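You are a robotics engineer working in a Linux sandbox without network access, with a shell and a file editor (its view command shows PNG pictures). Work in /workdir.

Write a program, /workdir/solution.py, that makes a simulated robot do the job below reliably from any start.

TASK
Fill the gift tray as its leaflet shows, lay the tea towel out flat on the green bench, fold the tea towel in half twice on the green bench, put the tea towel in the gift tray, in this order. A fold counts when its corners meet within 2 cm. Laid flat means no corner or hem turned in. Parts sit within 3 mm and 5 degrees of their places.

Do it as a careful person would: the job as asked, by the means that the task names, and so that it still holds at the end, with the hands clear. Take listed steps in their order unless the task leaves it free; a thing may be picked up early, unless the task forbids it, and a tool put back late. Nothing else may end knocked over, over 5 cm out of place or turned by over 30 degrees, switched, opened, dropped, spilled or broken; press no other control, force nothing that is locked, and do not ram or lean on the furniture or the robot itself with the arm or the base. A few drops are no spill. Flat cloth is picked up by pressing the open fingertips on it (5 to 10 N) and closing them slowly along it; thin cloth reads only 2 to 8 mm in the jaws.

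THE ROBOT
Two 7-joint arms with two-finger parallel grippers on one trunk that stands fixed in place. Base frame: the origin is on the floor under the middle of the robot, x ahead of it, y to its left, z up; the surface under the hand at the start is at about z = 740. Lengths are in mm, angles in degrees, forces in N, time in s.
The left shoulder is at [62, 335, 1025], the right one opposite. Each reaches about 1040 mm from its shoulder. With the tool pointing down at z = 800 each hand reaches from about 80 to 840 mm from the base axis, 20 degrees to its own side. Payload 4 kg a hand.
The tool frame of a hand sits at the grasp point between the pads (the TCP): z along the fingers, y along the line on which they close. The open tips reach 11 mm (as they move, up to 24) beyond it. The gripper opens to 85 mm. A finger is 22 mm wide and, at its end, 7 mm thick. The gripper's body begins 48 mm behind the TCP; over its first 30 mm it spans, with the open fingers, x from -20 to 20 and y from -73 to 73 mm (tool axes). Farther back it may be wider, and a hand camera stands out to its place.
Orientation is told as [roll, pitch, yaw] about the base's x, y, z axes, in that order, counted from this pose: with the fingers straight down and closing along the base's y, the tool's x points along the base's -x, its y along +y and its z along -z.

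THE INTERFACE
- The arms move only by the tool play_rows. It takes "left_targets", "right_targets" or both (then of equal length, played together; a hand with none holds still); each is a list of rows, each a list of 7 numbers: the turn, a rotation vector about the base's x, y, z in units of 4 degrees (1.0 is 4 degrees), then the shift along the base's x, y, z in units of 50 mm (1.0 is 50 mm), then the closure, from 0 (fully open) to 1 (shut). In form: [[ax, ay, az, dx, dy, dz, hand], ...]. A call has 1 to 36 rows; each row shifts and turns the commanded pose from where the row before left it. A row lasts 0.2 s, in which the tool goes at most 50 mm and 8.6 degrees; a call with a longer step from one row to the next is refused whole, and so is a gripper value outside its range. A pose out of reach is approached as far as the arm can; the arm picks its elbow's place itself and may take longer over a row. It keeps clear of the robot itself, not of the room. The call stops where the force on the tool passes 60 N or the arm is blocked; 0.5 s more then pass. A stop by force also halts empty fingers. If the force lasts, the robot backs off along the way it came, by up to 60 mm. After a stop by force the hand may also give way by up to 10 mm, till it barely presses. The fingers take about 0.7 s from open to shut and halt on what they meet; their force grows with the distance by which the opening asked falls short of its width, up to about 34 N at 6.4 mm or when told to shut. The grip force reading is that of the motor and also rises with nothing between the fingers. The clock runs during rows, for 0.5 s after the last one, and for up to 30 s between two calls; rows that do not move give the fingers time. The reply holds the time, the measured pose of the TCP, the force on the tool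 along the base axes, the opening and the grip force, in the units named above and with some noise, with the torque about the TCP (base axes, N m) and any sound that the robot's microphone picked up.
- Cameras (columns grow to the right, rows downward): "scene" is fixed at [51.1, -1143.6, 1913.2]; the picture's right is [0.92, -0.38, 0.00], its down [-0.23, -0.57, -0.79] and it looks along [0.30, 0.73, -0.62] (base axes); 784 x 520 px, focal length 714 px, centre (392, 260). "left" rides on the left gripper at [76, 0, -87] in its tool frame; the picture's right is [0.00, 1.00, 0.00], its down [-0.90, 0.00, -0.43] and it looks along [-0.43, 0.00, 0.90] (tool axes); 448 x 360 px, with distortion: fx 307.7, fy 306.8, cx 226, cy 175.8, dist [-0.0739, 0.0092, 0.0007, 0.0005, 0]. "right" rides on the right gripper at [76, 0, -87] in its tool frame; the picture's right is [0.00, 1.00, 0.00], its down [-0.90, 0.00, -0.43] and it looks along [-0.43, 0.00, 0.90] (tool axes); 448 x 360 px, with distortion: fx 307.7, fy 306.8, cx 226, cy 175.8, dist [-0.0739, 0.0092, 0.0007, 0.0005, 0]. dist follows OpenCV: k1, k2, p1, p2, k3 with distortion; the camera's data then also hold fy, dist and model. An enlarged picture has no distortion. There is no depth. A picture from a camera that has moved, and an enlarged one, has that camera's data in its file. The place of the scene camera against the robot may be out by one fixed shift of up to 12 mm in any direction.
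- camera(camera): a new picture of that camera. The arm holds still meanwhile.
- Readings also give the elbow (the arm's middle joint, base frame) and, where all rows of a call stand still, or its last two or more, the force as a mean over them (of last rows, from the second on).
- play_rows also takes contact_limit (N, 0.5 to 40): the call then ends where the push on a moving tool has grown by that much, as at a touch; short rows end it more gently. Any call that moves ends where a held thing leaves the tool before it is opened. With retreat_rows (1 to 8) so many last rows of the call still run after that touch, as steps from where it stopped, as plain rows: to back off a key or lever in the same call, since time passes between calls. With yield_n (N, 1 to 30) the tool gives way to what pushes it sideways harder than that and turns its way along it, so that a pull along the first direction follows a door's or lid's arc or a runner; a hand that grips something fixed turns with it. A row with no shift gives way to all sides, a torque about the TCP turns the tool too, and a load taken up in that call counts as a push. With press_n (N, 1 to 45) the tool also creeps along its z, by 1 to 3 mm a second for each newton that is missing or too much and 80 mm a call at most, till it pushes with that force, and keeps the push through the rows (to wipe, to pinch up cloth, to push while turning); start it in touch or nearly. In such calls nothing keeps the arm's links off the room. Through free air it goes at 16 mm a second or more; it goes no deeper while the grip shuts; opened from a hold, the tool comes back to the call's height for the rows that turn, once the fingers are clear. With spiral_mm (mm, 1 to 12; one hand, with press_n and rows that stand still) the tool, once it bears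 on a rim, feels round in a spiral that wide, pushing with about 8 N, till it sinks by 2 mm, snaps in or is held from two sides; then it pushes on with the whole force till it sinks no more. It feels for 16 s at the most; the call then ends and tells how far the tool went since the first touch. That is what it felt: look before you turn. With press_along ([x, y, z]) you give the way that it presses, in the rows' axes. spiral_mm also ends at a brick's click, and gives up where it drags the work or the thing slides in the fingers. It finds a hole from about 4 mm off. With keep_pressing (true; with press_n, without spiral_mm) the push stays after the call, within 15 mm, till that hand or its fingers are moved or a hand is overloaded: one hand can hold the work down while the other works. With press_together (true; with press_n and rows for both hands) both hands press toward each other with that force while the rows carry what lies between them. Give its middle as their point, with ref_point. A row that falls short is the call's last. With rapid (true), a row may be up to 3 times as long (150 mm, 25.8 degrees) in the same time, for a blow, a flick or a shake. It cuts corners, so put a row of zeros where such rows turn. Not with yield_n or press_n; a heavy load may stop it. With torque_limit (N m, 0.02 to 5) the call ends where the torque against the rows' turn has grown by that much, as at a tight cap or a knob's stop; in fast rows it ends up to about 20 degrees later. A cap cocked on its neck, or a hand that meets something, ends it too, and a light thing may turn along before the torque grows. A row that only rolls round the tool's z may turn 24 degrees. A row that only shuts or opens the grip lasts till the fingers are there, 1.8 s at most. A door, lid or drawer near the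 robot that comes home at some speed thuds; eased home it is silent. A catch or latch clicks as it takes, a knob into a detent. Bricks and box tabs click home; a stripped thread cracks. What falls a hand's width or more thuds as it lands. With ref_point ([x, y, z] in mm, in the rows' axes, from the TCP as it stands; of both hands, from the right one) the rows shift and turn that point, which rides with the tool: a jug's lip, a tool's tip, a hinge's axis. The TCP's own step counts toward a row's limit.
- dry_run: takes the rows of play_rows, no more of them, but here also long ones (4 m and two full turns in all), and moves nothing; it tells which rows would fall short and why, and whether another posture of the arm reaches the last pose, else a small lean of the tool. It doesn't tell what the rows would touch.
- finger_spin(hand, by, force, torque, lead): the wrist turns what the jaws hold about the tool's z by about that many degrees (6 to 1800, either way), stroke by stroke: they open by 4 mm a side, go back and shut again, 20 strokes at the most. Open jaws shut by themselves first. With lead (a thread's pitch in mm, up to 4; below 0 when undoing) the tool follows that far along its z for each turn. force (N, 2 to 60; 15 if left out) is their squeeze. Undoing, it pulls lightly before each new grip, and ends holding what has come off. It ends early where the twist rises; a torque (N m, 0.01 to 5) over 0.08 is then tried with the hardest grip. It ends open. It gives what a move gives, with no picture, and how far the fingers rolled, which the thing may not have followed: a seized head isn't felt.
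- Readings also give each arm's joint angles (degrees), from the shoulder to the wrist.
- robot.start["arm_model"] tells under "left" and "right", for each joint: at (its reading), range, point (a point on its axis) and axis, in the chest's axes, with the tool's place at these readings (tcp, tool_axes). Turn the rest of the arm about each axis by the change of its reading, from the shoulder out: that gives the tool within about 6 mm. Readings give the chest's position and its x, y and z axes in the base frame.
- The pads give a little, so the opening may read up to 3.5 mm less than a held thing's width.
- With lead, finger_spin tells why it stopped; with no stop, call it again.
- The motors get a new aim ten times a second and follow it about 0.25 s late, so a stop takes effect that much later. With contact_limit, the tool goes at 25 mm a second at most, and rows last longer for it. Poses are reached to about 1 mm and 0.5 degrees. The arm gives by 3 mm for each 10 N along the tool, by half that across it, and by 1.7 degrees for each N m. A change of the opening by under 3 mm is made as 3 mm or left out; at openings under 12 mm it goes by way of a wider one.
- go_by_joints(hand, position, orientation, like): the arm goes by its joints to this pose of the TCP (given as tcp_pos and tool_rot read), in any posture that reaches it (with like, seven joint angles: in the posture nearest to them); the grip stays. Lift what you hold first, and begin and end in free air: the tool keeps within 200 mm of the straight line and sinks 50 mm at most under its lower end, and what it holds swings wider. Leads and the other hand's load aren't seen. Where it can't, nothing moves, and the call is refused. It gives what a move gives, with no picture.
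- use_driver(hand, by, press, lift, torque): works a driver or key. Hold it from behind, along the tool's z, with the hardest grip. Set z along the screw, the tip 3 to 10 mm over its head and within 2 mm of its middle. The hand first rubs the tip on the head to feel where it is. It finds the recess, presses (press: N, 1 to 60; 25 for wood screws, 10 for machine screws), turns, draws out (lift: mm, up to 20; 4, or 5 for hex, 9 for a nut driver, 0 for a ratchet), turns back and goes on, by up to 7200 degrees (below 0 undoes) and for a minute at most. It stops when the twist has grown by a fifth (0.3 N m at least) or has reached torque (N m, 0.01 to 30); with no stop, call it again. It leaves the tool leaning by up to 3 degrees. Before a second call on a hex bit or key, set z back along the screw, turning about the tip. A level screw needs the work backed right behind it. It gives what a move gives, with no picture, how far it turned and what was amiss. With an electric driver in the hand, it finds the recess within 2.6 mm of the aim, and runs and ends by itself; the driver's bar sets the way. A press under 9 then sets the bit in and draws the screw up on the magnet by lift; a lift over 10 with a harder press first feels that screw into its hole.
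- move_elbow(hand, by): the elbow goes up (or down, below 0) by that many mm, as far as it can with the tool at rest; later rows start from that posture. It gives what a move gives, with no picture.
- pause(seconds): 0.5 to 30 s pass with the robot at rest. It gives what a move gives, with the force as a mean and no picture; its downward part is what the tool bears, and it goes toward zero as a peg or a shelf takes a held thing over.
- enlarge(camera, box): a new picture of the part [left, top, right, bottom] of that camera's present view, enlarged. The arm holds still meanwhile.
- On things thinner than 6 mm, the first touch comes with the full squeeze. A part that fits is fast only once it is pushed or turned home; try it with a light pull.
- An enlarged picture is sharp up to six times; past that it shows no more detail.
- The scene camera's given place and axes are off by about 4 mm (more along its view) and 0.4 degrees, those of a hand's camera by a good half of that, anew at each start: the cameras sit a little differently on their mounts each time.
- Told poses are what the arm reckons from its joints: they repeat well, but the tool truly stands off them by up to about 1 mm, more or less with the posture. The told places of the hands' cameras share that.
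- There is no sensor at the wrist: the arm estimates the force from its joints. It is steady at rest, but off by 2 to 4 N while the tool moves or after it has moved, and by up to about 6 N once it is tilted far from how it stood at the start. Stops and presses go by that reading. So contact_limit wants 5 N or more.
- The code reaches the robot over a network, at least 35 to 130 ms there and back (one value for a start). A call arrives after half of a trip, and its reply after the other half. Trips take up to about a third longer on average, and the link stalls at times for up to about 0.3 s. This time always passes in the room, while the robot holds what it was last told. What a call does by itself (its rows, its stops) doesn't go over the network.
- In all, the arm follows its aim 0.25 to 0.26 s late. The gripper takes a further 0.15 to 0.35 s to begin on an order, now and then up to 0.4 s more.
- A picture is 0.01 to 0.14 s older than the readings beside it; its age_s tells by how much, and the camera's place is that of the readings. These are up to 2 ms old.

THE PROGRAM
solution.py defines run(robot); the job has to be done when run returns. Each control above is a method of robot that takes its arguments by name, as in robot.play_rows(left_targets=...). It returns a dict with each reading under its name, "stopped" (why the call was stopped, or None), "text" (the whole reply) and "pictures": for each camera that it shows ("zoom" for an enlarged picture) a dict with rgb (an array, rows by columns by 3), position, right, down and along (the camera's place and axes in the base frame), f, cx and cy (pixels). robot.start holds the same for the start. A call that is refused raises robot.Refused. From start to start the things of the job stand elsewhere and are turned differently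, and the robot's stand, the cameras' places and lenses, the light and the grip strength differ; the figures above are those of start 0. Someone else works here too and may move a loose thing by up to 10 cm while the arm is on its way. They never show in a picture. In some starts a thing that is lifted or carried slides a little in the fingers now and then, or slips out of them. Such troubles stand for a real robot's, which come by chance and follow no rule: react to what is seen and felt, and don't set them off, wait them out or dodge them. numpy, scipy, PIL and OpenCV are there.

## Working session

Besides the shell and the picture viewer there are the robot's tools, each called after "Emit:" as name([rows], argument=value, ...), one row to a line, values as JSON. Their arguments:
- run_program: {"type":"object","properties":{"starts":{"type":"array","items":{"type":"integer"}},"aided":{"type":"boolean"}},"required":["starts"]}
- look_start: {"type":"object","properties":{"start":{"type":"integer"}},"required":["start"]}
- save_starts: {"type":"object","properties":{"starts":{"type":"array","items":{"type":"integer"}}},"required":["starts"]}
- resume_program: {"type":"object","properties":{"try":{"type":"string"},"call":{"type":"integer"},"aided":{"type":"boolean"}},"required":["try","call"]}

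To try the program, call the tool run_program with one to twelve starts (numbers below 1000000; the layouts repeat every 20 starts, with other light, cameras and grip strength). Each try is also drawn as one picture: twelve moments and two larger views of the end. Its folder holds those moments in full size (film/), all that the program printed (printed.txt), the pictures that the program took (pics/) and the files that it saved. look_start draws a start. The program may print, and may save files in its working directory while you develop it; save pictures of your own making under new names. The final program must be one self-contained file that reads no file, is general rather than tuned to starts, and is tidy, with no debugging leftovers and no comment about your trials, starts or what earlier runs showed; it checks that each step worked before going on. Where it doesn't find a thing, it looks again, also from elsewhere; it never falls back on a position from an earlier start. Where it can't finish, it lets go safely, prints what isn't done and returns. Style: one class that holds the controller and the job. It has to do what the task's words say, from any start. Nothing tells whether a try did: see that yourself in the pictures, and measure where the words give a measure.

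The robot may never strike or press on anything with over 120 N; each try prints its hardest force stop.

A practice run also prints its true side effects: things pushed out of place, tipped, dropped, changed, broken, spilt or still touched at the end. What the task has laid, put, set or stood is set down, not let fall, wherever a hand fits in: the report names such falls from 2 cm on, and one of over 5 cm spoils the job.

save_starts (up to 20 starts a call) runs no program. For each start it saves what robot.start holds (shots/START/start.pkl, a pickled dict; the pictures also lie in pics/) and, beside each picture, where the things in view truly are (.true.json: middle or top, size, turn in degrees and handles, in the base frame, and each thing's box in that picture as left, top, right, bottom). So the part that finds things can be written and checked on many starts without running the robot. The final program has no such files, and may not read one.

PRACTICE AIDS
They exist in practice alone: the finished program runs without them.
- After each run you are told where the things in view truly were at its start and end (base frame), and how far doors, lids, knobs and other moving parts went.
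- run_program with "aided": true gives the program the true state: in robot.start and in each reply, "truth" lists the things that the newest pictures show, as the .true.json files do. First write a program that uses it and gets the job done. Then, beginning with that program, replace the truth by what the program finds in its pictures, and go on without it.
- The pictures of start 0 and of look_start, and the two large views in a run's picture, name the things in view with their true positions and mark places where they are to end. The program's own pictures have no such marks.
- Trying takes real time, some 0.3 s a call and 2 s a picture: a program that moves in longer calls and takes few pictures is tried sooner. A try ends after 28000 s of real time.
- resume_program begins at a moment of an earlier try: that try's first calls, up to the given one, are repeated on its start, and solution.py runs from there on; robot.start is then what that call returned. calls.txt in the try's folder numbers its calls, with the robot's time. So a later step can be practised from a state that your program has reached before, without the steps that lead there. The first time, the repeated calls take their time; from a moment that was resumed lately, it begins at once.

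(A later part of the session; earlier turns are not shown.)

```bash
cd /workdir && cat dev/10_head.py && cat dev/70_cloth.py
```

```text
"""Fill the gift tray, then spread the tea towel, fold it twice and lay it in the tray.

Lengths are in mm and angles in degrees, in the robot's base frame. A hand's attitude is
(yaw, tilt, lean): a turn about the vertical, about the line on which the fingers close and
across that line. All seeing is done with the cameras on the hands.
"""
import contextlib
import itertools
from collections import namedtuple

import cv2
import numpy as np
from scipy import ndimage, optimize
from scipy.spatial.transform import Rotation

JOBS = ("fill the gift tray", "lay the tea towel out flat", "fold the tea towel twice", "put the tea towel in the tray")

TIME_LIMIT = 1500.0  # s; no step with the towel is begun later

BENCH = 740.0
HANDS = ("left", "right")
SIDE = {"left": 1.0, "right": -1.0}
SHOULDER = {"left": np.array([62.0, 335.0, 1025.0]), "right": np.array([62.0, -335.0, 1025.0])}
CAMERA = np.array([76.0, 0.0, -87.0])  # in the tool frame
CAMERA_PITCH = 25.5
WRIST = 309.0  # from the TCP back to the wrist's bend
FULL_OPENING = 85.0
TIP_FRONT = 8.7  # where the camera sees the fingertips' rounded front edge, along the tool's x
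HOME = {  # position, attitude and joint angles
    "left": ((450.0, 240.0, 1110.0), (90.0, 0.0, 0.0), (22.0, 11.0, 12.0, 84.0, -2.0, 85.0, 77.0)),
    "right": ((470.0, -170.0, 1110.0), (-90.0, 0.0, 0.0), (24.0, 16.0, 0.0, 78.0, 0.0, 86.0, 66.0)),
}
DOWN = np.diag([-1.0, 1.0, -1.0])
UP = np.array([0.0, 0.0, 1.0])
AHEAD = np.array([1.0, 0.0])
PRESS = {"press_n": 8, "press_along": [0.0, 0.0, -1.0]}
LIGHT_PRESS = {**PRESS, "press_n": 6}
PIN = {**PRESS, "press_n": 18, "keep_pressing": True}

# The map of the bench: cell [i, j] lies at MAP_ORIGIN + CELL * (i, j).
MAP_ORIGIN, MAP_SHAPE, CELL = np.array([140.0, -720.0]), (430, 690), 2.0

# A tint is (log red/green, log blue/green) less that of the bench.
WOOD = (0.38, -0.08)

# rings: (radius, depth under the top) of the edges seen from above; grip: how far the
# fingertips come down the side; spot: radius and depth of the patch that has the tint.
Part = namedtuple("Part", "radius height grip rings tint spot")
PARTS = {
    "tin": Part(25.0, 42.0, 19.0, ((25.0, 0.0),), (0.26, 0.10), (22.0, 3.0)),
    "lid": Part(28.5, 12.0, 9.0, ((28.0, 0.3),), (0.50, -0.30), (26.0, 0.0)),
    "jar": Part(17.0, 58.0, 24.0, ((17.0, 0.3), (14.5, 0.3)), (0.85, 0.14), (9.0, 12.0)),
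    "cork": Part(16.5, 22.0, 9.0, ((16.2, 0.3), (16.5, 11.0)), (0.45, -0.12), (14.0, 3.0)),
    "votive": Part(20.0, 40.0, 21.0, ((20.0, 0.0),), (0.46, -0.82), (18.0, 10.0)),
}

# The tray's first axis points from its middle to the insert with the wells.
TRAY_HALF, TRAY_HEIGHT, TRAY_FLOOR, INSERT_TOP, INSERT_EDGE = 140.0, 30.0, 4.0, 22.0, 60.0
WELLS = {"tin": ((97.0, 81.0), 26.3), "jar": ((97.0, -4.5), 17.7), "votive": ((97.0, -85.0), 21.2)}
CHAMFER = 1.6
COMPARTMENT = (-38.0, 0.0), (188.0, 264.0)  # the free room beside the insert: middle and size

# The leaflet's steps: a part, the well it goes to, and for a closure the part that it is pressed on.
STEPS = (("tin", "tin", None), ("lid", "tin", "tin"), ("jar", "jar", None), ("cork", "jar", "jar"), ("votive", "votive", None))
SEAT = {"tin": 8.0, "lid": 41.0, "jar": 8.0, "cork": 56.0, "votive": 8.0}  # each part's foot over the bench when it is home

LENGTH, WIDTH = 434.0, 290.0  # the towel
DIAGONAL_TRAIL = 305.0  # a towel that is dragged by a corner trails at least this far behind the hand
# The towel's outline after 0, 1 and 2 folds: its least and its greatest size across and along x, and how blunt a corner may be.
OUTLINES = (((423.0, 280.0), (446.0, 301.0), 11.0), ((281.0, 204.0), (308.0, 230.0), 15.0), ((125.0, 200.0), (165.0, 238.0), 26.0))
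INSET = 24.0  # how far from a corner the towel is held
# For one and for two layers: how far the held side is laid onward and toward the left hand, as bends take up cloth.
OVERLAY = {1: (8.0, 1.0), 2: (3.0, 0.0)}
LAYER = 2.0  # the cloth's thickness

# corners: near left, far left, far right, near right; left and ahead: the ways that its sides run.
Shape = namedtuple("Shape", "mask points stripes corners left ahead")
# A pinch this far in from a corner; the fingers stand this wide open and close along across. With no depth, the
# corner's tip lies between them. Else one finger starts on the bench and the other this deep in from a hem.
# The hand rolls so much toward the cloth, and has its camera outward (1) or inward (-1) if there is room.
# A square corner is sought by its two edges, any other by its tip.
Grip = namedtuple("Grip", "corner outward inset across width depth roll square camera", defaults=(0.0, 0.0, False, 1.0))

    # ------------------------------------------------------------------ handling cloth

    def tip_grip(self, shape, tip, inset=INSET, width=64.0):
        """A grip across a tip of the outline; by default with a finger on the bench on either side of it."""
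        outward = self.unit(tip - self.grid[shape.mask & (np.linalg.norm(self.grid - tip, axis=-1) < 45.0)].mean(axis=0))
        return Grip(tip, outward, inset, self.leftward(outward), width)

    def hem_grips(self, first, second, inward, inset=INSET, depth=30.0, roll=2.5, square=False):
        """Grips at the left and the right end of a hem, which gather it into a pleat between the fingers."""
        along = self.unit(first - second)
        return {hand: Grip(end, side * along, inset, inward, depth + 10.0, depth, roll, square)
                for (hand, side), end in zip(SIDE.items(), (first, second))}

    @staticmethod
    def grip_point(grip, spare=None):
        """Where the hand comes down for a grip; with the length that slips from a hem grip, the point that is held."""
        depth = grip.depth and grip.depth - (grip.width / 2 if spare is None else spare)
        return grip.corner - grip.inset * grip.outward + depth * grip.across

    def pinch_pose(self, grip, attitude, height=BENCH + 6.0):
        return self.pose(self.at(self.grip_point(grip), height), attitude, grip.width)

    def room_for(self, grip, attitude):
        """The room around a hand that is down on the bench for a grip."""
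        return self.clearance(self.obstacles(self.grip_point(grip), towel=False), *self.pinch_pose(grip, attitude), grip.width)

    def grip_attitude(self, hand, grip, turn=0.0):
        """The attitude for a grip that leaves room for the hand and for a later turn, or None."""
        tip, options = self.grip_point(grip), [(-np.inf, None)]
        for side, tilt in itertools.product((1.0, -1.0), (0.0, 12.0, -12.0, 24.0, -24.0)):
            yaw = self.heading(grip.across) - 90.0 * side
            attitude = np.array([yaw, tilt, grip.roll * side])
            room = self.room_for(grip, attitude) * self.reaches(hand, *self.pinch_pose(grip, attitude))
            if room > 1.0 and tip[0] > self.front + 10.0 and abs(self.free_yaw(hand, tip, yaw) + turn) < 160.0:
                options.append((min(room, 8.0) - 0.3 * abs(tilt) - 3.0 * grip.camera * self.direction(yaw) @ grip.outward, attitude))
        return max(options, key=lambda option: option[0])[1]

    def pinch(self, grips, turn=0.0, reach=35.0):
        """Looks at each place from close by, presses the open fingertips down there and shuts them slowly."""
        attitudes = {hand: self.grip_attitude(hand, grip, turn) for hand, grip in grips.items()}
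        if any(attitude is None for attitude in attitudes.values()):
            raise Failed("the towel lies out of reach")

        def poses(height):
            return {hand: self.pinch_pose(grip, attitudes[hand], height) for hand, grip in grips.items()}

        self.closure.update(dict.fromkeys(grips, 0.0))
        self.move({hand: (self.at(pose[0], max(self.position(hand)[2] - 150.0, 900.0)), pose[1]) for hand, pose in poses(850.0).items()})
        if "left" in grips:
            self.raise_elbow(-30.0)
        self.move(poses(850.0), still=2)
        grips = {hand: self.find_corner(hand, grip, reach) for hand, grip in grips.items()}
        if min(self.room_for(grip, attitudes[hand]) for hand, grip in grips.items()) <= 0.0:
            raise Failed("there is no room for the fingers")
        self.closure.update({hand: 1.0 - grip.width / FULL_OPENING for hand, grip in grips.items()})
        self.move(poses(BENCH + 35.0), step=25.0, still=1)
        self.move(poses(BENCH + 5.0), step=12.0)
        for _ in range(4):
            if self.gather(grips):
                break
        self.debug_held('pinched', grips)  #DBG
        self.check_hold(grips)

    def gather(self, grips):
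        """Shuts the fingers while they press on the bench, and again if they stall. False if a fold that gave way cut this short."""
        self.play({hand: [] for hand in grips}, still=4, **PRESS)
        rows = {}
        for hand, grip in grips.items():
            start = min(self.opening(hand), grip.width)
            widths = np.r_[np.linspace(start, min(start, 8.0), 8)[1:], np.zeros(3)]
            creeps = -np.diff(widths, prepend=start) * (0.4 if grip.depth > 40 else 0.25 if grip.depth else 0.0)
            rows[hand] = [[0.0, 0.0, 0.0, *(creep * grip.across / 50.0), 0.0, 1.0 - width / FULL_OPENING] for creep, width in zip(creeps, widths)]
            self.closure[hand] = 1.0
        if self.play_rows(rows, **PRESS)["stopped"]:
            return False
        for _ in range(3):
            loose = [hand for hand, grip in grips.items() if self.state[hand + "_gripper_force"] < 9.0 and self.opening(hand) > 3.5
                     or grip.square and self.opening(hand) > 0.2 * grip.depth]
            if loose:
                before = [(self.opening(h), self.state[h + "_gripper_force"]) for h in loose]  #DBG
                self.play_rows({hand: [[0.0] * 6 + [1.0 - (self.opening(hand) + 4.0) / FULL_OPENING]] + [[0.0] * 6 + [1.0]] * 4 for hand in loose})
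                self.note('R again', before, [(self.opening(h), self.state[h + "_gripper_force"]) for h in loose])  #DBG
        return True

    def holds_cloth(self, hand):
        return self.closure[hand] == 1.0 and 0.5 < self.opening(hand) < 25.0 and self.state[hand + "_gripper_force"] > 1.5

    def check_hold(self, hands):
        if not all(self.holds_cloth(hand) for hand in hands):
            raise Failed("the towel is not in the fingers")

    def carry(self, goals, **options):
        """Moves the fingertips of hands that hold cloth to (point, attitude) goals."""
        poses = {hand: self.pose(np.asarray(tip, float), self.attitude(hand) if attitude is None else attitude) for hand, (tip, attitude) in goals.items()}
        for _ in range(4):
            stopped = self.move(poses, **options)["stopped"]
            self.check_hold(goals)
            if not stopped:
                return
        raise Failed("the arm is held up")

    def bar(self):
        """The line between the fingertips of the two hands: its middle, the way that it faces and its length."""
        line = (self.tip("left") - self.tip("right"))[:2]
        return (self.tip("left") + self.tip("right"))[:2] / 2, self.heading(line) - 90.0, np.linalg.norm(line)

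    def sweep(self, middle, height, facing=None, span=None, lean=0.0, step=20.0, **options):
        """Moves the two hands as if they held the ends of a bar; they lean the way that it faces."""
        for _ in range(4):
            here, faces, length = self.bar()
            turn = 0.0 if facing is None else self.wrap(facing - faces)
            starts = {hand: np.array([*here, self.tip(hand)[2], 0.0, length, *self.upright(hand)[1]]) for hand in HANDS}
            goal = np.array([*middle, height, turn, span or length, *(lean * self.direction(faces + turn))])
            change = np.max([np.abs(goal - start) for start in starts.values()], axis=0)
            count = int(np.ceil(max((np.linalg.norm(change[:3]) + change[4] / 2) / step, (change[3] + np.linalg.norm(change[5:])) / 5.0, 1.0)))
            paths = {hand: [self.pose(row[:3] + self.at(side * row[4] / 2 * self.direction(faces + row[3] + 90.0), 0.0),
                                      self.leaning(self.upright(hand)[0] + row[3], row[5:]))
                            for row in np.linspace(starts[hand], goal, count + 1)[1:]] for hand, side in SIDE.items()}
            stopped = self.play(paths, **options)["stopped"]
            self.check_hold(HANDS)
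            if not stopped or "contact_limit" in options:
                return
        raise Failed("the arms are held up")

    def hang_over_edge(self, span, drop, y):
        """Lifts the towel, pulls the held points apart and lets its end down in front of the bench."""
        middle, _, length = self.bar()
        self.sweep(middle + 0.25 * (self.spot - middle), 900.0, span=min(length, span) - 6.0, step=25.0)
        self.sweep((390.0, y), BENCH + drop + 40.0, 0.0, step=28.0)
        self.sweep((390.0, y), BENCH + drop + 40.0, 0.0, span, step=5.0, contact_limit=6)
        self.debug_held(f'stretched {self.bar()[2]:.0f}', [])  #DBG
        self.sweep((self.front - 40.0, y), BENCH + drop + 30.0, 0.0, lean=25.0, step=25.0, still=2)
        self.sweep((self.front - 40.0, y), BENCH + drop - 40.0, 0.0, lean=25.0)

    def lay_out(self, span, drop, near, y, lean):
        """Draws the hanging towel up over the bench's edge and lays it down, so that it begins at x = near."""
        self.hang_over_edge(span, drop, y)
        self.sweep((self.front + 0.4 * drop, y), BENCH + 0.45 * drop, lean=20.0)
        self.sweep((near + drop - 35.0, y), BENCH + 28.0, lean=lean)
        self.sweep((near + drop, y), BENCH + 8.0, lean=lean, step=12.0, still=1)

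    def let_go(self, hands, way, width, steps):
        """Opens and draws the fingers off; a step is (how far onward, how far up, the share of the lean that is left)."""
        self.closure.update(dict.fromkeys(hands, 1.0 - width / FULL_OPENING))
        self.play({hand: [self.pose(self.tip(hand) + self.at(on * way, up), self.leaning(self.upright(hand)[0], share * self.upright(hand)[1]))
                          for on, up, share in steps] for hand in hands})

    def stroke_off(self, hands, way, onward=45.0):
        """Lets go of a hem and strokes it over, so that it falls onward."""
        self.let_go(hands, way, 14.0, [(0, 1, 1.0), (0, 2, 1.0), (0, 3, 1.0), (0, 4, 1.0)])
        self.let_go(hands, way, 20.0, [(part * onward, up, share) for part, up, share in (
            (0.15, 3, 0.95), (0.3, 7, 0.85), (0.55, 13, 0.75), (0.8, 23, 0.65), (1.0, 40, 0.5), (1.0, 65, 0.35))])

    def lift_off(self, hands):
        """Lets go of corners where they lie."""
        self.let_go(hands, AHEAD, 38.0, [(0, up, 1.0) for up in (0, 1, 2, 3, 12, 30, 65)])

    def spread_fingers(self, ways, reach, **options):
        """Opens each hand with its hind finger at rest, so that the other one goes this far its way."""
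        widths = np.linspace(min(self.opening(hand) for hand in ways), reach, 9)
        rises = np.diff(self.tip_length(widths), prepend=self.tip_length(widths[0]))
        closures = 1.0 - np.r_[widths[1:], reach] / FULL_OPENING
< truncated lines 246-345 >
...ind_hems(shape) if "diagonal" in done[-patience:] and troubles < 3 else []
        grips = [self.hem_grips(*hem) for hem in hems]
        grips = [pair for pair in grips if all(self.grip_attitude(hand, grip) is not None for hand, grip in pair.items())]
        if grips:
            self.note('R way', 0, 'near' if grips[0]['left'].across[0] > 0 else 'far')  #DBG
            self.steps.append("hem")
            self.pinch(grips[troubles // 2 % len(grips)], reach=65.0)
            self.lay_out(LENGTH - 2 * INSET, WIDTH - INSET, self.spot[0] - WIDTH / 2, self.spot[1], 26.0)
            self.stroke_off(HANDS, AHEAD)
        else:
            layered = self.last_step() in ("fold", "press", "tray") or self.last_step() == "diagonal" and troubles != 2
            self.steps.append("diagonal")
            self.take_diagonal(shape, layered)
            self.lay_out(np.hypot(LENGTH, WIDTH) - 2 * INSET - 15.0, WIDTH - 65.0, self.spot[0] - WIDTH / 2 + 10.0, np.mean(self.zone), 0.0)
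            self.lift_off(HANDS)

    def take_diagonal(self, shape, layered):
        """Passes the towel from hand to hand by its trailing corner till the two hold opposite corners.

        A towel that lies in layers is first taken by its top layer alone, so that it falls open.
        """
        tips = shape.corners[[0, 3, 1, 2]] if layered else self.best_tips(shape, self.grid[shape.mask].mean(axis=0))
        grips = [(hand, self.tip_grip(shape, tip, *((46.0, 44.0) if layered else ()))) for tip in tips for hand in HANDS[::-1]]
        usable = [(hand, grip) for hand, grip in grips if self.grip_attitude(hand, grip) is not None]
        if not usable:
            raise Failed("the towel lies out of reach")
        hand, grip = usable[self.steps[-6:].count("trouble") % len(usable)]
        self.park(self.other(hand))
        for enough in (DIAGONAL_TRAIL, DIAGONAL_TRAIL, DIAGONAL_TRAIL, 240.0, 240.0):
            self.pinch({hand: grip}, reach=55.0)
            self.carry({hand: (self.at(self.tip(hand), 900.0), None)}, step=35.0)
            holder, hand, grip = hand, self.other(hand), self.trail(hand)
            self.note('R tail at', round(np.linalg.norm(grip.corner - self.tip(holder)[:2])))  #DBG
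            if np.linalg.norm(grip.corner - self.tip(holder)[:2]) > enough:
                self.pinch({hand: grip}, reach=55.0)
                self.carry({hand: (self.tip(hand) + (0.0, 25.0 * SIDE[holder], 130.0), None)}, step=30.0)
                return
            self.set_down([holder], self.tip(holder)[:2] + (100.0, -60.0 * SIDE[holder]))
            self.park(holder)
        raise Failed("no two opposite corners were found")

    def trail(self, hand):
        """Lets the towel hang from one hand and drags its lowest corner along the bench. Gives the grip for that corner."""
        side, other = SIDE[hand], self.other(hand)
        start, end = (self.zone[0] + 85.0, self.zone[1] - 25.0) if hand == "left" else (self.zone[1] - 85.0, self.zone[0] + 15.0)
        start, end = np.array([self.spot[0] - 20.0, start]), np.array([self.spot[0] - 10.0, end])
        reach, yaw = SHOULDER[hand][:2] - start, -90.0 * side
        lean = np.clip(0.15 * (np.linalg.norm(reach) - 480.0), 12.0, 50.0)
        self.carry({hand: (self.at(self.spot, 1200.0), self.leaning(yaw, 25.0 * self.unit(reach)))}, step=40.0)
        self.carry({hand: (self.at(start, 1255.0), self.leaning(yaw, lean * self.unit(reach)))}, step=30.0, still=3)
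        self.carry({hand: (self.at(end, 1000.0), (yaw, 0.0, 0.0))}, step=26.0)
        self.closure[other] = 0.0
        self.go(other, (450.0, end[1] - 400.0 * side, 1080.0), (-yaw, 8.0, 0.0), still=2)
        shape = self.shape_of([self.picture(other)])
        tips = [tip for tip in self.best_tips(shape, end) if (end[1] - tip[1]) * side > 60.0] if shape else []
        grips = [grip for grip in (self.tip_grip(shape, tip) for tip in tips) if self.grip_attitude(other, grip) is not None]
        if not grips:
            raise Failed("the towel's end does not lie on the bench")
        return grips[0]

    def smooth_towel(self, shape):
        """Strokes the two corners flat by which the towel was laid out."""
        self.steps.append("smooth")
        _, b, c, _ = self.squared(shape)
        self.iron({hand: (corner - 6.0 * way, way) for hand, corner, way in (
            ("left", b, self.unit(shape.ahead + 1.5 * shape.left)), ("right", c, self.unit(shape.ahead - 1.5 * shape.left)))}, BENCH + LAYER)

    def fold_first(self, shape):
        """Hangs the towel from its left hem, lays the lower half out away from the robot and the upper half back on it."""
        self.steps.append("fold")
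        a, b, _, _ = self.squared(shape)
        self.pinch(self.side_grips(b, a, -1.0, 1), 115.0 - self.heading(b - a))
        span, half = self.bar()[2], LENGTH / 2 - 15.0
        near, y = max(self.spot[0] - 75.0, self.front + 110.0), min(self.zone[1] - WIDTH / 2 - 65.0, -30.0)
        self.hang_over_edge(span, LENGTH / 2 + half, y)
        self.sweep((self.front + 0.25 * LENGTH, y), BENCH + half + 0.15 * LENGTH, lean=12.0)
        self.sweep((near + 0.6 * LENGTH, y), BENCH + half + 12.0)
        self.sweep((near + LENGTH / 2 - 0.15 * half, y), BENCH + 0.9 * half)
        self.sweep((near + LENGTH / 2 - 0.5 * half, y), BENCH + 0.6 * half, still=2)
        self.meet((np.array([near, y + WIDTH / 2]), np.array([near, y - WIDTH / 2])), -1.0, 1, 0.0)
        self.spread_fingers(dict.fromkeys(HANDS, -self.direction(self.bar()[1])), 42.0)
        self.lift(HANDS, 60.0)
        self.debug_held('free', HANDS)  #DBG

    def smooth_first(self, shape):
        """Presses the first fold flat, smooths both layers along the right and the left side and lays their corners down."""
        self.steps.append("press")
        a, b, c, d = self.squared(shape)
        for crease, corner, inward in ((c, d, shape.left), (b, a, -shape.left)):
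            self.press_fold(crease + 20.0 * inward, corner + 20.0 * inward, self.heading(shape.ahead))
        self.brush({"left": (a, self.unit(shape.left - shape.ahead)), "right": (d, self.unit(-shape.left - shape.ahead))}, 2 * LAYER, 70.0)

    def press_fold(self, crease, corner, facing):
        """Pins the fold with the right hand while the left one strokes both layers from there to a corner.

        Each layer is then taut from the fold on, which brings their ends together.
        """
        way = self.unit(corner - crease)
        pin = crease + 14.0 * way
        attitudes = {"left": self.leaning(facing - 90.0, 20.0 * way), "right": (facing + 90.0, 0.0, 0.0)}
        self.closure = dict.fromkeys(HANDS, 1.0)
        for apart, height, step in ((167.0, 60.0, 45.0), (122.0, 35.0, 30.0), (122.0, 5.0, 15.0)):
            self.move({hand: self.pose(self.at(point, BENCH + 2 * LAYER + height), attitudes[hand])
                       for hand, point in (("left", pin + apart * way), ("right", pin))}, step=step)
        self.play({"right": []}, still=5, **PIN)
        self.play({"left": []}, still=4, **LIGHT_PRESS)
        self.go("left", *self.pose(self.at(corner + 4.0 * way, self.tip("left")[2]), attitudes["left"]), step=10.0, **LIGHT_PRESS)
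        self.lift(HANDS, 60.0)
        self.debug_held('lifted', ['left'])  #DBG

    def smooth_second(self, shape):
        """Lays down the ends of the upper layers, which the fingers left standing."""
        self.steps.append("press")
        a, b, _, _ = self.squared(shape)
        self.brush({"left": (a + 15.0 * shape.ahead, shape.left), "right": (b - 15.0 * shape.ahead, shape.left)}, 4 * LAYER, 105.0)

    def fold_second(self, shape):
        """Takes both layers of the right side, with the left hand at the hems, and turns them over on to the left side."""
        self.steps.append("fold")
        a, b, c, d = self.squared(shape)
        self.pinch(self.side_grips(d, c, -1.0, 2))
        start = self.bar()[0]
        way = a + b - 2 * start
        way *= 0.5 - 24.0 / np.linalg.norm(way / 2)
        for part, height, lean in ((0.08, 0.2, 0.0), (0.25, 0.38, 5.0), (0.5, 0.46, 13.0), (0.68, 0.4, 13.0)):
            self.sweep(start + part * way, BENCH + 8.0 + height * np.linalg.norm(way), lean=lean, step=14.0)
        self.settle(*HANDS)
        self.meet((a, b), 1.0, 2, 26.0)
        way = self.direction(self.bar()[1])
        self.let_go(HANDS, way, 16.0, [(0, 1, 1.0), (0, 2, 1.0), (0, 2, 1.0), (0, 2, 1.0)])
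        self.let_go(HANDS, way, 22.0, [(6, 4, 0.9), (13, 9, 0.8), (20, 16, 0.65), (27, 26, 0.5), (30, 45, 0.3), (20, 60, 0.1)])
        self.debug_held('free', HANDS)  #DBG

    def side_grips(self, first, second, side, layers):
        """Grips for the ends of a side, with the cloth to the left (1) or the right (-1) of the way from the second to the first.

        They take in more cloth for more layers, and after a fold at which the towel was missed.
        """
        inward = side * self.leftward(self.unit(first - second))
        missed = ("fold", "trouble") in zip(self.steps[-8:], self.steps[-8:][1:])
        return self.hem_grips(first, second, inward, 14.0 + 4.0 * layers, 16.0 + 17.0 * layers + 6.0 * missed, 1.0 + layers, True)

    def meet(self, corners, side, layers, lean):
        """Brings the held side down on the side that lies on the bench, whose corners are sought anew on the way."""
        span, floor = self.bar()[2], BENCH + 4 * layers * LAYER - 1.0
        spare, aside = OVERLAY[layers]
        for reach, inside, height in ((70.0, 25.0, 35.0), (30.0, 0.0, 0.0)):
            corners = [self.find_corner(hand, mate._replace(depth=16.0), reach).corner for hand, mate in self.side_grips(*corners, side, layers).items()]
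            mates = self.side_grips(*corners, side, layers)
            left, right = (self.grip_point(mate, spare - inside / layers) + aside * mates["left"].outward for mate in mates.values())
            self.note('R meet', np.round(corners).tolist(), (left - self.tip('left')[:2]).round(), (right - self.tip('right')[:2]).round())  #DBG
            self.sweep((left + right) / 2, floor + height, self.heading(left - right) - 90.0, min(np.linalg.norm(left - right), span), lean, 11.0, still=2)
        self.debug_held(f'down mates {corners[0].round()} {corners[1].round()}', HANDS)  #DBG

    def put_in_tray(self, shape):
        """Takes the packet by all four layers of its far side, and lays it down in the free room like a card, its hems first."""
        self.steps.append("tray")
        _, b, c, _ = corners = self.squared(shape)
        inward = self.leftward(self.unit(b - c))
        grip = Grip(b, self.unit(b - c), 55.0, inward, 82.0, 72.0, 4.0, True, -1.0)
        self.park("right")
        self.pinch({"left": grip})
        start, yaw, length = self.tip("left")[:2], self.upright("left")[0], LENGTH / 2 - grip.depth + 2.0

        def swing(foot, way, floor, stops):
            for angle, lean in stops:
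                out, up = (length - 4.0) * self.direction(angle)
                self.carry({"left": (self.at(foot - out * way, floor + up), self.leaning(yaw, lean * way))}, step=18.0)

        def unhand(foot, way, floor, width):
            self.carry({"left": (self.at(foot - length * way, floor + 8.0), (yaw, 0.0, 0.0))}, step=12.0, still=1)
            self.play({"left": []}, still=3, **PRESS)
            self.debug_held('down', ['left'])  #DBG
            self.spread_fingers({"left": -way}, width, **PRESS)
            self.lift(["left"], 60.0)
            self.debug_held('free', ['left'])  #DBG

        foot = start + length * inward
        for on, up in ((5.0, 35.0), (25.0, 48.0)):
            self.carry({"left": (self.at(start + on * inward, BENCH + up), (yaw, 0.0, 0.0))}, step=15.0)
        if self.cloth_at("left", start + 30.0 * grip.outward - 15.0 * inward):
            unhand(foot, inward, BENCH, FULL_OPENING)
            raise Failed("a layer of the towel stayed behind")
        swing(foot, inward, BENCH + 4.0, ((50.0, 10.0),))
        self.carry({"left": (self.at(foot - 30.0 * inward, BENCH + length + 115.0), self.leaning(yaw, 15.0 * inward))}, step=22.0, still=2)
        self.debug_held('packet', ['left'])  #DBG
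        self.raise_elbow()
        along = self.direction(self.tray[2] + 90.0)
        along *= -np.sign(along[0])
        aside = (self.grip_point(grip) - corners.mean(axis=0)) @ grip.outward
        foot = self.tray_point(COMPARTMENT[0]) + LENGTH / 4 * along - (aside - 5.0) * self.leftward(along)
        yaw += self.wrap(self.heading(along) - self.heading(inward))
        self.carry({"left": (self.at(foot - 20.0 * along, BENCH + length + 115.0), self.leaning(yaw, 10.0 * along))}, step=25.0)
        self.raise_elbow()
        self.carry({"left": (self.at(foot - 20.0 * along, BENCH + length + 25.0), None)}, step=20.0, still=3)
        self.debug_held('over', ['left'])  #DBG
        swing(foot, along, BENCH + TRAY_FLOOR + 3.0, ((76.0, 10.0), (58.0, 10.0), (35.0, 8.0), (15.0, 4.0)))
        unhand(foot - 30.0 * along, along, BENCH + TRAY_FLOOR, 44.0)
        return self.lies_in_tray()

    def cloth_at(self, hand, point):
        """Whether a hand's camera sees cloth on the bench around a point."""
        self.settle(hand)
        picture = self.picture(hand)
        tints, seen = self.from_above([picture], BENCH + 3.0, point + np.stack(np.mgrid[-14:15, -14:15], -1))
        self.debug_corner(picture, point, None); self.note('R behind', self.is_red(tints).sum(), seen.sum(), self.true_line())  #DBG
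        return self.is_red(tints).sum() > 70

    def lies_in_tray(self):
        """Whether the packet lies in the tray's free room and is as large as it should be."""
        middle = self.tray_point(COMPARTMENT[0])
        self.closure["left"] = 0.0
        self.go("left", self.at(middle + (0.0, -10.0), 1000.0), (90.0, 0.0, 0.0), still=2)
        shape = self.shape_of([self.picture("left")], BENCH + 10.0)
        if shape is None:
            return False
        inside = (np.abs(self.in_tray_frame(self.grid[shape.mask]) - COMPARTMENT[0]) < np.array(COMPARTMENT[1]) / 2 + 12.0).all(axis=1)
        area = shape.mask.sum() * CELL ** 2 / (LENGTH * WIDTH / 4)
        self.note('R in tray', round(inside.mean(), 3), round(area, 2), (self.in_tray_frame(shape.corners) - COMPARTMENT[0]).round().tolist())  #DBG
        return inside.mean() > 0.9 and 0.75 < area < 1.4

    # ------------------------------------------------------------------ the job

    def run(self):
        try:
            self.fill_tray()
            self.done.append(JOBS[0])
            self.pack_towel()
            self.done = list(JOBS)
        except (Failed, self.robot.Refused) as trouble:
            print("stopped:", trouble)
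        try:
            self.free_hands()
            self.rise(1000.0)
        except self.robot.Refused as trouble:
            print("the hands could not be cleared:", trouble)
        undone = [job for job in JOBS if job not in self.done]
        print("not done: " + "; ".join(undone) if undone else "all done")
```

```bash
cd /workdir && sed -n 160,270p dev/70_cloth.py
```

```text
        """Opens each hand with its hind finger at rest, so that the other one goes this far its way."""
        widths = np.linspace(min(self.opening(hand) for hand in ways), reach, 9)
        rises = np.diff(self.tip_length(widths), prepend=self.tip_length(widths[0]))
        closures = 1.0 - np.r_[widths[1:], reach] / FULL_OPENING
        self.closure.update(dict.fromkeys(ways, closures[-1]))
        self.play_rows({hand: [[0.0, 0.0, 0.0, *(more / 100.0 * way), rise / 50.0, closure]
                               for more, rise, closure in zip(np.diff(widths, prepend=widths[0]), rises, closures)] for hand, way in ways.items()}, **options)

    def lift(self, hands, by):
        goals = {hand: (self.position(hand) + by * UP, None) for hand in hands}
        if self.move(goals, step=25.0)["stopped"]:
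            self.move(goals)

    def iron(self, strokes, floor, reach=70.0):
        """Pins the cloth with one finger and strokes it flat with the other; a stroke is the point where it ends and its way."""
        starts = {hand: (end - (reach + 4.0) * way, self.heading(way) + 90.0) for hand, (end, way) in strokes.items()}
        starts = {hand: (point, min(yaw, yaw + 180.0, key=lambda to: abs(self.yaw_change(hand, self.at(point, floor), to))))
                  for hand, (point, yaw) in starts.items()}
        self.closure.update(dict.fromkeys(strokes, 1.0))
        for height, step in ((55.0, 45.0), (5.0, 17.0)):
            self.move({hand: self.pose(self.at(point, floor + height), (yaw, 0.0, 0.0)) for hand, (point, yaw) in starts.items()}, step=step)
        self.play({hand: [] for hand in strokes}, still=3, **PRESS)
        self.spread_fingers({hand: way for hand, (_, way) in strokes.items()}, reach, **PRESS)
        self.lift(strokes, 60.0)
        self.debug_held('ironed', strokes)  #DBG

    def brush(self, strokes, thickness, reach):
        """Turns standing cloth over with fingertips that pass just above the rest; a stroke is the point where it ends and its way."""
        attitudes = {}
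        for hand, (end, way) in strokes.items():
            side = np.sign(self.leftward(way) @ (strokes[self.other(hand)][0] - end))
            attitudes[hand] = self.leaning(self.heading(way) + 90.0 * side, 8.0 * way)
        self.closure = dict.fromkeys(HANDS, 1.0)
        for gap in (9.0, 2.5):
            for back, up, step in ((reach, 40.0, 45.0), (reach, 0.0, 14.0), (-6.0, 0.0, 12.0), (-6.0, 45.0, 25.0)):
                self.move({hand: self.pose(self.at(end - back * way, BENCH + thickness + gap + up), attitudes[hand])
                           for hand, (end, way) in strokes.items()}, step=step)
            self.debug_held('brushed', HANDS)  #DBG

    def set_down(self, hands, point):
        """Draws held cloth down to a point of the bench and lets go."""
        by = self.at(point, BENCH + 25.0) - np.mean([self.tip(hand) for hand in hands], axis=0)
        self.move({hand: (self.position(hand) + by, None) for hand in hands}, step=30.0)
        self.lift_off(hands)

    def free_hands(self):
        """Sets cloth that is still held down on the free part of the bench and lifts the hands."""
        hands = [hand for hand in HANDS if self.holds_cloth(hand)]
        middle = np.mean([self.tip(hand) for hand in hands or HANDS], axis=0)
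        if hands and middle[2] > BENCH + 45.0:
            if len(hands) == 1:
                self.park(self.other(hands[0]))
            by = self.at(self.spot - (50.0, 0.0) - middle[:2], 0.0)
            self.move({hand: (self.position(hand) + by, None) for hand in hands}, step=30.0)
            self.set_down(hands, self.spot + (110.0, 0.0))
        elif hands:
            self.lift_off(hands)
        self.rise(900.0)

    def park(self, hand):
        """Takes a hand out of the other's way."""
        self.go(hand, self.at(self.position(hand), max(self.position(hand)[2], 900.0)))
        self.go(hand, (420.0, 290.0, 1100.0) if hand == "left" else (380.0, -620.0, 1100.0), (-90.0 * SIDE[hand], 0.0, 0.0))

    # ------------------------------------------------------------------ the towel's steps

    def pack_towel(self):
        """Looks at the towel and does the step that its shape calls for, till it lies folded in the tray."""
        self.plan_bench()
        folds, refolds = -1, 0
        while self.state["t"] < TIME_LIMIT:
            try:
                shape = self.view_towel()
                reached, roughly = (self.count_folds(shape, folds, slack) for slack in (0.0, 18.0))
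                if roughly > -1 and (self.last_step() in ("hem", "fold") or self.steps[-2:] == ["fold", "press"] and reached < roughly):
                    self.note('R STATE', self.n, round(self.state['t']), 'folds', 's%d' % roughly, self.steps[-3:])  #DBG
                    (self.smooth_towel, self.smooth_first, self.smooth_second)[roughly](shape)
                    continue
                refolds = refolds + 1 if reached == folds else 0
                folds = reached if refolds < 4 else -1
                self.done[1:] = JOBS[1:1 + (folds > -1) + (folds > 1)]
                self.note('R STATE', self.n, round(self.state['t']), 'folds', folds, self.steps[-3:])  #DBG
                if (self.fold_first, self.fold_second, self.put_in_tray, self.spread_out)[folds](shape):
                    return
            except (Failed, self.robot.Refused) as trouble:
                print("trying again:", trouble)
                self.note('R TROUBLE', self.n, trouble)  #DBG
                self.steps.append("trouble")
                self.free_hands()
        raise Failed("the towel could not be managed")

    def count_folds(self, shape, before, slack):
        """The folds that the towel shows: one more than before, as many, or -1 if it has to be spread out."""
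        return next((count for count in (before + 1, before) if 0 <= count <= 2 and self.is_folded(shape, count, slack)), -1)

    def last_step(self):
        return next((step for step in reversed(self.steps) if step != "trouble"), None)

    def spread_out(self, shape):
        """One step toward a flat towel: lays it out by a long hem if one shows, else by two opposite corners."""
        troubles = self.steps[-6:].count("trouble")
        done = [step for step in self.steps if step != "trouble"]
        patience = 12 if shape.mask.sum() * CELL ** 2 > 0.75 * LENGTH * WIDTH else 3
        hems = self.find_hems(shape) if "diagonal" in done[-patience:] and troubles < 3 else []
        grips = [self.hem_grips(*hem) for hem in hems]
        grips = [pair for pair in grips if all(self.grip_attitude(hand, grip) is not None for hand, grip in pair.items())]
        if grips:
            self.note('R way', 0, 'near' if grips[0]['left'].across[0] > 0 else 'far')  #DBG
            self.steps.append("hem")
            self.pinch(grips[troubles // 2 % len(grips)], reach=65.0)
            self.lay_out(LENGTH - 2 * INSET, WIDTH - INSET, self.spot[0] - WIDTH / 2, self.spot[1], 26.0)
```

```bash
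cd /workdir && cat dev/60_towel.py && cat dev/dbg.py
```

```text
    # ------------------------------------------------------------------ seeing the towel

    def plan_bench(self):
        """Finds the free stretch of the bench and the place on it where the towel is folded."""
        x, y = self.grid[:, 0, 0], self.grid[0, :, 1]
        free = self.largest((self.heights[(x > self.front) & (x < 580)] == BENCH).all(axis=0) & (y > -470) & (y < 240))
        self.zone = y[free].min(), y[free].max()
        if self.zone[1] - self.zone[0] < LENGTH + 50.0:
            raise Failed("there is no room for the towel on the bench")
        middle = np.clip(-135.0, self.zone[0] + LENGTH / 2 + 50.0, self.zone[1] - LENGTH / 2 - 60.0)
        self.back = x[np.argmax((self.heights[:, np.abs(y - middle) < LENGTH / 2 + 10.0] > BENCH).any(axis=1) & (x > 580) | (x > 700))]
        self.spot = np.array([max(min(self.back - 200.0, 455.0), self.front + 25.0 + WIDTH / 2), middle])
        self.note('R zone', np.array(self.zone), self.spot, self.back)  #DBG

    def view_towel(self):
        """Looks down on the towel with both hands, and over the whole bench if it is not wholly in view."""
        self.rise(900.0)
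        self.closure = dict.fromkeys(HANDS, 0.0)
        pictures = []
        for x, apart in ((450.0, 190.0), (370.0, 260.0)):
            self.move({hand: ((x, self.spot[1] + 70.0 * (self.last_step() in ("fold", "press")) + apart * side, 1120.0), (-90.0 * side, 8.0, 0.0)) for hand, side in SIDE.items()}, still=2)
            pictures += [self.picture(hand) for hand in HANDS]
            shape = self.shape_of(pictures, whole=True)
            if shape is not None:
                return shape
        shape = self.shape_of(pictures + self.survey())
        if shape is None:
            raise Failed("the tea towel was not found")
        return shape

    def shape_of(self, pictures, height=BENCH + 3.0, whole=False):
        tints, seen = self.from_above(pictures, height)
        mask = ndimage.binary_fill_holes(self.towel_mask(tints, seen))
        self.debug_shape(pictures, tints, seen, mask)  #DBG
        if not mask.any() or whole and (ndimage.binary_dilation(mask) & ~seen).sum() > 10:
            return None
        mask = self.largest(ndimage.binary_erosion(mask, self.disc(CELL)) | self.is_red(tints) & mask)
        points = self.grid[mask & ~ndimage.binary_erosion(mask)]
        box = cv2.boxPoints(cv2.minAreaRect(points.astype(np.float32)))
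        left = max((self.unit(side) for side in box - np.roll(box, 1, axis=0)), key=lambda way: way[1])
        ahead = -self.leftward(left)
        corners = np.array([self.extreme(points, way) for way in (left - ahead, left + ahead, ahead - left, -left - ahead)])
        slopes = np.stack(np.gradient(cv2.GaussianBlur(tints[..., 0], (0, 0), 0.7)), -1)
        return Shape(mask, points, slopes * ndimage.binary_erosion(mask, self.disc(6))[..., None], corners, left, ahead)

    def extreme(self, points, way):
        """Where the points reach farthest in a direction."""
        way = self.unit(way)
        reach = points @ way
        point = points[reach > reach.max() - 2.0].mean(axis=0)
        return point + (reach.max() - point @ way) * way

    def squared(self, shape):
        """The corners in which straight lines along the outline's sides meet; a curled tip does not shift them."""
        corners = shape.corners.copy()
        for ends in ([0, 1], [1, 2], [2, 3], [3, 0]):
            first, second = shape.corners[ends]
            side = second - first
            normal = self.leftward(self.unit(side))
            along, off = (shape.points - first) @ side / (side @ side), (shape.points - first) @ normal
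            keep = (np.abs(along - 0.5) < 0.4) & (np.abs(off) < 25.0)
            if keep.sum() > 10:
                corners[ends] += np.outer(np.polyval(np.polyfit(along[keep], off[keep], 1), [0.0, 1.0]), normal)
        return corners

    def stripes_along(self, shape, region, way):
        """The share of the pattern in a region that runs in this direction."""
        slopes = shape.stripes[region]
        return ((slopes @ self.leftward(way)) ** 2).sum() / ((slopes ** 2).sum() + 1e-3)

    def corner_angle(self, shape, point, radius=24.0):
        return 360.0 * shape.mask[np.linalg.norm(self.grid - point, axis=-1) < radius].mean()

    def is_folded(self, shape, folds, slack=0.0):
        """Whether the towel lies as a clean rectangle of the size that it has after so many folds.

        A turned hem makes the outline smaller, a layer that lies off the others makes it larger.
        """
        least, most, blunt = OUTLINES[folds]
        a, b, c, d = shape.corners
        if np.abs(np.linalg.norm([[a - d, b - a], [b - c, c - d]], axis=-1) - least).max() > 70.0:
            return False
        a, b, c, d = corners = self.squared(shape)
        sides = np.linalg.norm([[a - d, b - a], [b - c, c - d]], axis=-1)
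        gaps = np.linalg.norm(corners - shape.corners, axis=1)
        filled = shape.mask.sum() * CELL ** 2 / cv2.contourArea(corners.astype(np.float32))
        way = shape.ahead if folds else shape.left
        stripes = [self.stripes_along(shape, np.linalg.norm(self.grid - corner, axis=-1) < 75.0, way) for corner in corners]
        self.note('R folded?', folds, sides.ravel().round(), 'gaps', gaps.round(), round(filled, 3), np.array(stripes).round(2).tolist())  #DBG
        fits = (sides > np.array(least) - slack).all() and (sides < np.array(most) + slack).all()
        return bool(fits and gaps.max() < blunt + slack and 0.96 < filled < 1.05 and min(stripes) > 0.8 - 0.01 * slack)

    def tips_of(self, shape):
        hull = cv2.convexHull(shape.points.astype(np.float32))
        return cv2.approxPolyDP(hull, 7.0, True)[:, 0].astype(float)

    def best_tips(self, shape, point):
        """The outline's tips, those first that are far from a point and as sharp as a corner."""
        return sorted(self.tips_of(shape), key=lambda tip: 1.5 * max(self.corner_angle(shape, tip) - 100.0, 0.0) - np.linalg.norm(tip - point))

    def find_hems(self, shape):
        """The long hems that lie uppermost, the best first: each as its left and right end and the way into the cloth."""
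        tips, middle, options = self.tips_of(shape), self.grid[shape.mask].mean(axis=0), []
        for first, second in itertools.permutations(tips, 2):
            length, along = np.linalg.norm(first - second), self.unit(first - second)
            if along[1] > 0.3 and LENGTH - 90 < length < LENGTH + 20:
                inward = self.leftward(along) * np.sign(self.leftward(along) @ (middle - first))
                depth, way = (self.grid - second) @ inward, (self.grid - second) @ along
                band = (depth > 10) & (depth < 70) & (way > 30) & (way < length - 30)
                covered, striped = shape.mask[band].mean(), self.stripes_along(shape, band, along)
                clear_end = max(self.stripes_along(shape, band & part, along) for part in (way < 130, way > length - 130))
                blunt = sum(max(self.corner_angle(shape, end) - 100.0, 0.0) for end in (first, second))
                self.note('hem?', first, second, round(length), round(covered, 2), round(striped, 2), round(clear_end, 2), round(blunt), round(depth[shape.mask].max()))  #DBG
                if covered > 0.7 and (striped > 0.7 or clear_end > 0.85 and blunt < 30.0) and depth[shape.mask].max() > 0.65 * WIDTH:
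                    merit = striped - abs(length - LENGTH) / 150 - blunt / 200 + 0.25 * inward[0]
                    options.append((merit, (first, second, inward)))
        return [hem for _, hem in sorted(options, key=lambda option: -option[0])]

    def find_corner(self, hand, grip, reach):
        """The grip with its corner seen anew from close by; a square one in line with the edge where the fingers meet it."""
        picture = self.picture(hand)
        grid = grip.corner + np.stack(np.mgrid[-150:151, -150:151], -1)
        tints, seen = self.from_above([picture], BENCH + 3.0, grid)
        mask = self.towel_mask(tints, seen, 1.0, 200.0)
        points = grid[ndimage.binary_erosion(mask) | self.is_red(tints) & mask] - grip.corner
        close = points[np.linalg.norm(points, axis=1) < reach + 20.0]
        shift = self.extreme(close, grip.outward - 0.35 * bool(grip.depth) * grip.across) if len(close) else np.full(2, 999.0)
        if grip.square and len(close):
            end = (close @ grip.outward)[close @ grip.across < (close @ grip.across).min() + grip.depth].max()
            depths = points[np.abs(points @ grip.outward - end + grip.inset + 4.0) < 12.0] @ grip.across
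            shift = end * grip.outward + depths[depths > -reach - 20.0].min(initial=999.0) * grip.across
        self.debug_corner(picture, grip.corner, grip.corner + shift if len(close) else None)  #DBG
        if np.linalg.norm(shift) > reach:
            raise Failed("the towel was moved")
        return grip._replace(corner=grip.corner + shift)


import json, pickle, time, traceback
np.set_printoptions(precision=1, suppress=True, linewidth=250)
class Dev(GiftTrayJob):
    shots = 2; press = 8; style = 0; creep = 0.4
    def __init__(self, robot):
        self.f = open('log.txt', 'w'); self.n = 0; self.truth = {}; self.t0 = time.time(); self.k = 0
        super().__init__(robot); self.take(robot.start)
    def take(self, r):
        for o in r.get('truth') or []:
            self.truth[o['name'] + ('_top' if 'top' in o else '')] = o
    def note(self, *a):
        print('#', *a, file=self.f, flush=True)
    def call(self, control, **k):
        self.n += 1
        try: r = super().call(control, **k)
        except Exception as e:
            self.note('REFUSED', control, e); self.n -= 1; raise
        self.take(r)
        if 'left_tcp_pos' in r:
            hs = [h for h in HANDS if h + '_targets' in k or k.get('hand') == h] or HANDS
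            o = {a: b for a, b in k.items() if 'targets' not in a}
            s = f"[{self.n} t{r['t']:.0f}] " + ('' if control == 'play_rows' else control + ' ') + (str(o) if o else '')
            for h in hs:
                s += f" {h[0].upper()} p{r[h+'_tcp_pos']} a{[round(v) for v in r[h+'_tool_rot'][::-1]]} F{r[h+'_wrist_force']} o{r[h+'_opening']} g{r[h+'_gripper_force']} j3={r[h+'_joint angles'][2]:.0f} j7={r[h+'_joint angles'][6]:.0f} ey={r[h+'_elbow'][1]:.0f}".replace(', ', ' ')
            extra = [l for l in r['text'].split('\n') if not l.startswith(('t:', 'left_', 'right_', 'chest', 'left joints', 'right joints'))]
            print(s, ' | '.join(extra), file=self.f, flush=True)
        return r
    def dump(self, name, obj):
        self.k += 1; pickle.dump(obj, open(f'{self.k:03d}_{name}.pkl', 'wb'))
    def show(self, name, im):
        self.k += 1; cv2.imwrite(f'{self.k:03d}_{name}.jpg', np.clip(im, 0, 255).astype(np.uint8)[:, :, ::-1]); self.note('saved', f'{self.k:03d}_{name}')
    def true_towel(self):
        if not self.truth: return None
        t = self.truth.get('tea towel')
        if t: self.note('TRUE towel', np.array(t['own_corners']).astype(int).tolist(), t['lies_open'], t['top_z']); return np.array(t['own_corners'])
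def run(robot):
    j = Dev(robot)
    try: experiment(j)
    except Exception: j.note(traceback.format_exc()); print('CRASH', traceback.format_exc()[-300:])
    j.note('real time', round(time.time() - j.t0))
def _debug_rings(self, picture, pts, share, score, args):
    self.dump('ring', ({k: v for k, v in picture.items() if k not in ('tint', 'free')}, args, self.mount_error, dict(self.truth))); self.k -= 1
    im = picture['rgb'].copy()
    im[picture['free'] < 0.5] //= 2
    for u, v in self.project(picture, pts[::2]):
        cv2.circle(im, (int(round(u)), int(round(v))), 1, (255, 0, 255), -1)
    cv2.putText(im, f'{share:.2f} {score:.2f}', (5, 350), 0, 0.6, (255, 255, 0), 2)
    self.show('ring', im)
Dev.debug_rings = _debug_rings
NAMES = dict(zip(PARTS, ['candle tin', 'tin lid', 'match jar', 'jar cork', 'beeswax votive']))
def _true_part(self, name):
    o = self.truth.get(NAMES[name])
    if o: self.note('TRUE', name, o['centre'], o['foot_top_z'], 'tilt', o['tilt'], 'yaw', o['yaw'])
def _true_tray_frame(self, p):
    o = self.truth.get('gift tray')
    if not o: return None
    a = self.direction(o['yaw']); d = p[:2] - o['centre'][:2]
    return np.array([d @ a, d @ [-a[1], a[0]]])
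Dev.true_part = _true_part; Dev.true_tray_frame = _true_tray_frame

def _resume(self):
    for h in HANDS: self.closure[h] = 1.0 if self.opening(h) < 12 else 1 - min(self.opening(h) / 85, 1)
Dev.resume = _resume
def _variant(self):
    import os
    for k in range(40):
        try: os.mkdir(f'/workdir/tmp_v/{k}'); return k
        except FileExistsError: continue
Dev.variant = _variant
def _true_line(self):
    t = self.truth.get('tea towel')
    if not t: return ''
    c = np.array(t['own_corners']); d = [round(np.linalg.norm(c[a] - c[b])) for a, b in ((0, 1), (3, 2), (0, 3), (1, 2), (0, 2), (1, 3))]
    return f"TRUE {c.astype(int).tolist()} open {t['lies_open']} top {t['top_z']:.0f} d {d}".replace(', ', ',')
Dev.true_line = _true_line
def _rgb(t):
    g = np.exp(t[..., 2] + 5.0); return np.clip(np.dstack([g * np.exp(t[..., 0] - .23), g, g * np.exp(t[..., 1] - .21)]), 0, 255).astype(np.uint8)
def _debug_shape(self, pictures, tints, seen, mask):
    self.dump('shape', ([{k: v for k, v in p.items() if k not in ('tint', 'free')} for p in pictures], dict(self.truth), self.mount_error, self.bench_tint)); self.k -= 1
    im = _rgb(tints) * seen[..., None].astype(np.uint8)
    im[mask & ~ndimage.binary_erosion(mask)] = (0, 0, 255)
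    t = self.truth.get('tea towel')
    for c in (t['own_corners'] if t else []):
        i, k = ((np.array(c[:2]) - MAP_ORIGIN) / CELL).round().astype(int); cv2.circle(im, (int(k), int(i)), 3, (255, 255, 0), 1)
    lo = 100 if not mask.any() or self.grid[mask][:, 1].mean() < 150 else 290
    self.show('shape', np.ascontiguousarray(im[10:290, lo:lo + 400][::-1, ::-1])); self.note('R view', self.true_line())
Dev.debug_shape = _debug_shape
def _debug_corner(self, picture, guess, corner):
    im = picture['rgb'].copy()
    for p, col in ((guess, (0, 0, 255)), (corner, (255, 255, 0))):
        if p is not None: cv2.circle(im, tuple(int(v) for v in self.project(picture, self.at(p, 743.0))), 4, col, 1)
    self.show('corner', im)
    t = self.truth.get('tea towel'); near = None
    if t and corner is not None:
        c = np.array(t['own_corners']); near = (c - self.at(corner, 740))[np.argsort(np.linalg.norm(c[:, :2] - corner, axis=1))[:2]].round().tolist()
    self.note('corner', guess, corner, 'true minus seen', near)
Dev.debug_corner = _debug_corner
def _debug_held(self, what, hands):
    if self.truth:
        if not hands: self.call('camera', camera='left')
        for h in list(hands)[:self.shots if what.split()[0] in ('down','free','packet') or self.steps[-1:] != ['diagonal'] else 0]: self.show(what.split()[0], self.call('camera', camera=h)['pictures'][h]['rgb'])
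    self.note('R', what, self.n, [self.opening(h) for h in hands], [self.tip(h).round().astype(int).tolist() for h in hands], self.true_line())
Dev.debug_held = _debug_held
def _refind(self):
    for h in HANDS: self.robot.start.setdefault('pictures', {})[h] = self.call('camera', camera=h)['pictures'][h]
    self.resume(); self.survey(); self.placed = [s[0] for s in STEPS]; self.done = [JOBS[0]]
    for name, well, _ in STEPS: self.places[name] = self.at(self.tray_point(WELLS[well][0]), BENCH + SEAT[name] + PARTS[name].height)
Dev.refind = _refind
def _quick(self, tag):
    import os
    f = f'/workdir/cache_{tag}.pkl'; keys = 'tray heights heap front bench_tint mount_error places placed done zone spot back'.split()
    if os.path.exists(f):
        d, pics = pickle.load(open(f, 'rb')); self.__dict__.update(d); self.robot.start['pictures'] = pics; self.resume()
    else:
        self.refind(); self.plan_bench(); pickle.dump(({k: getattr(self, k) for k in keys}, {h: self.robot.start['pictures'][h] for h in HANDS}), open(f, 'wb'))
Dev.quick = _quick
def closeup(j, spots, tag):
    goals={}
    for hand,(point,yaw) in spots.items():
        att=np.array([yaw,-9.5,0.0]); lens=j.lens(hand,np.zeros(3),j.axes_of(att))
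        goals[hand]=(point-180.0*lens['along']-lens['position'],att); j.closure[hand]=0.0
    j.move({h:(j.at(p,880.0),a) for h,(p,a) in goals.items()}); j.move(goals,still=2)
    for hand,(point,yaw) in spots.items():
        p=j.picture(hand,point,55.0)
        j.dump(tag,({k:v for k,v in p.items() if k not in ('tint','free')},dict(j.truth),j.bench_tint,point)); j.k-=1
        im=p['rgb'].copy(); t=j.truth.get('tea towel')
        for c in (t['own_corners'] if t else []):
            cv2.circle(im,tuple(int(v) for v in np.clip(j.project(p,np.array(c,float)),-999,999)),2,(255,255,0),1)
        j.show(tag,im)
```

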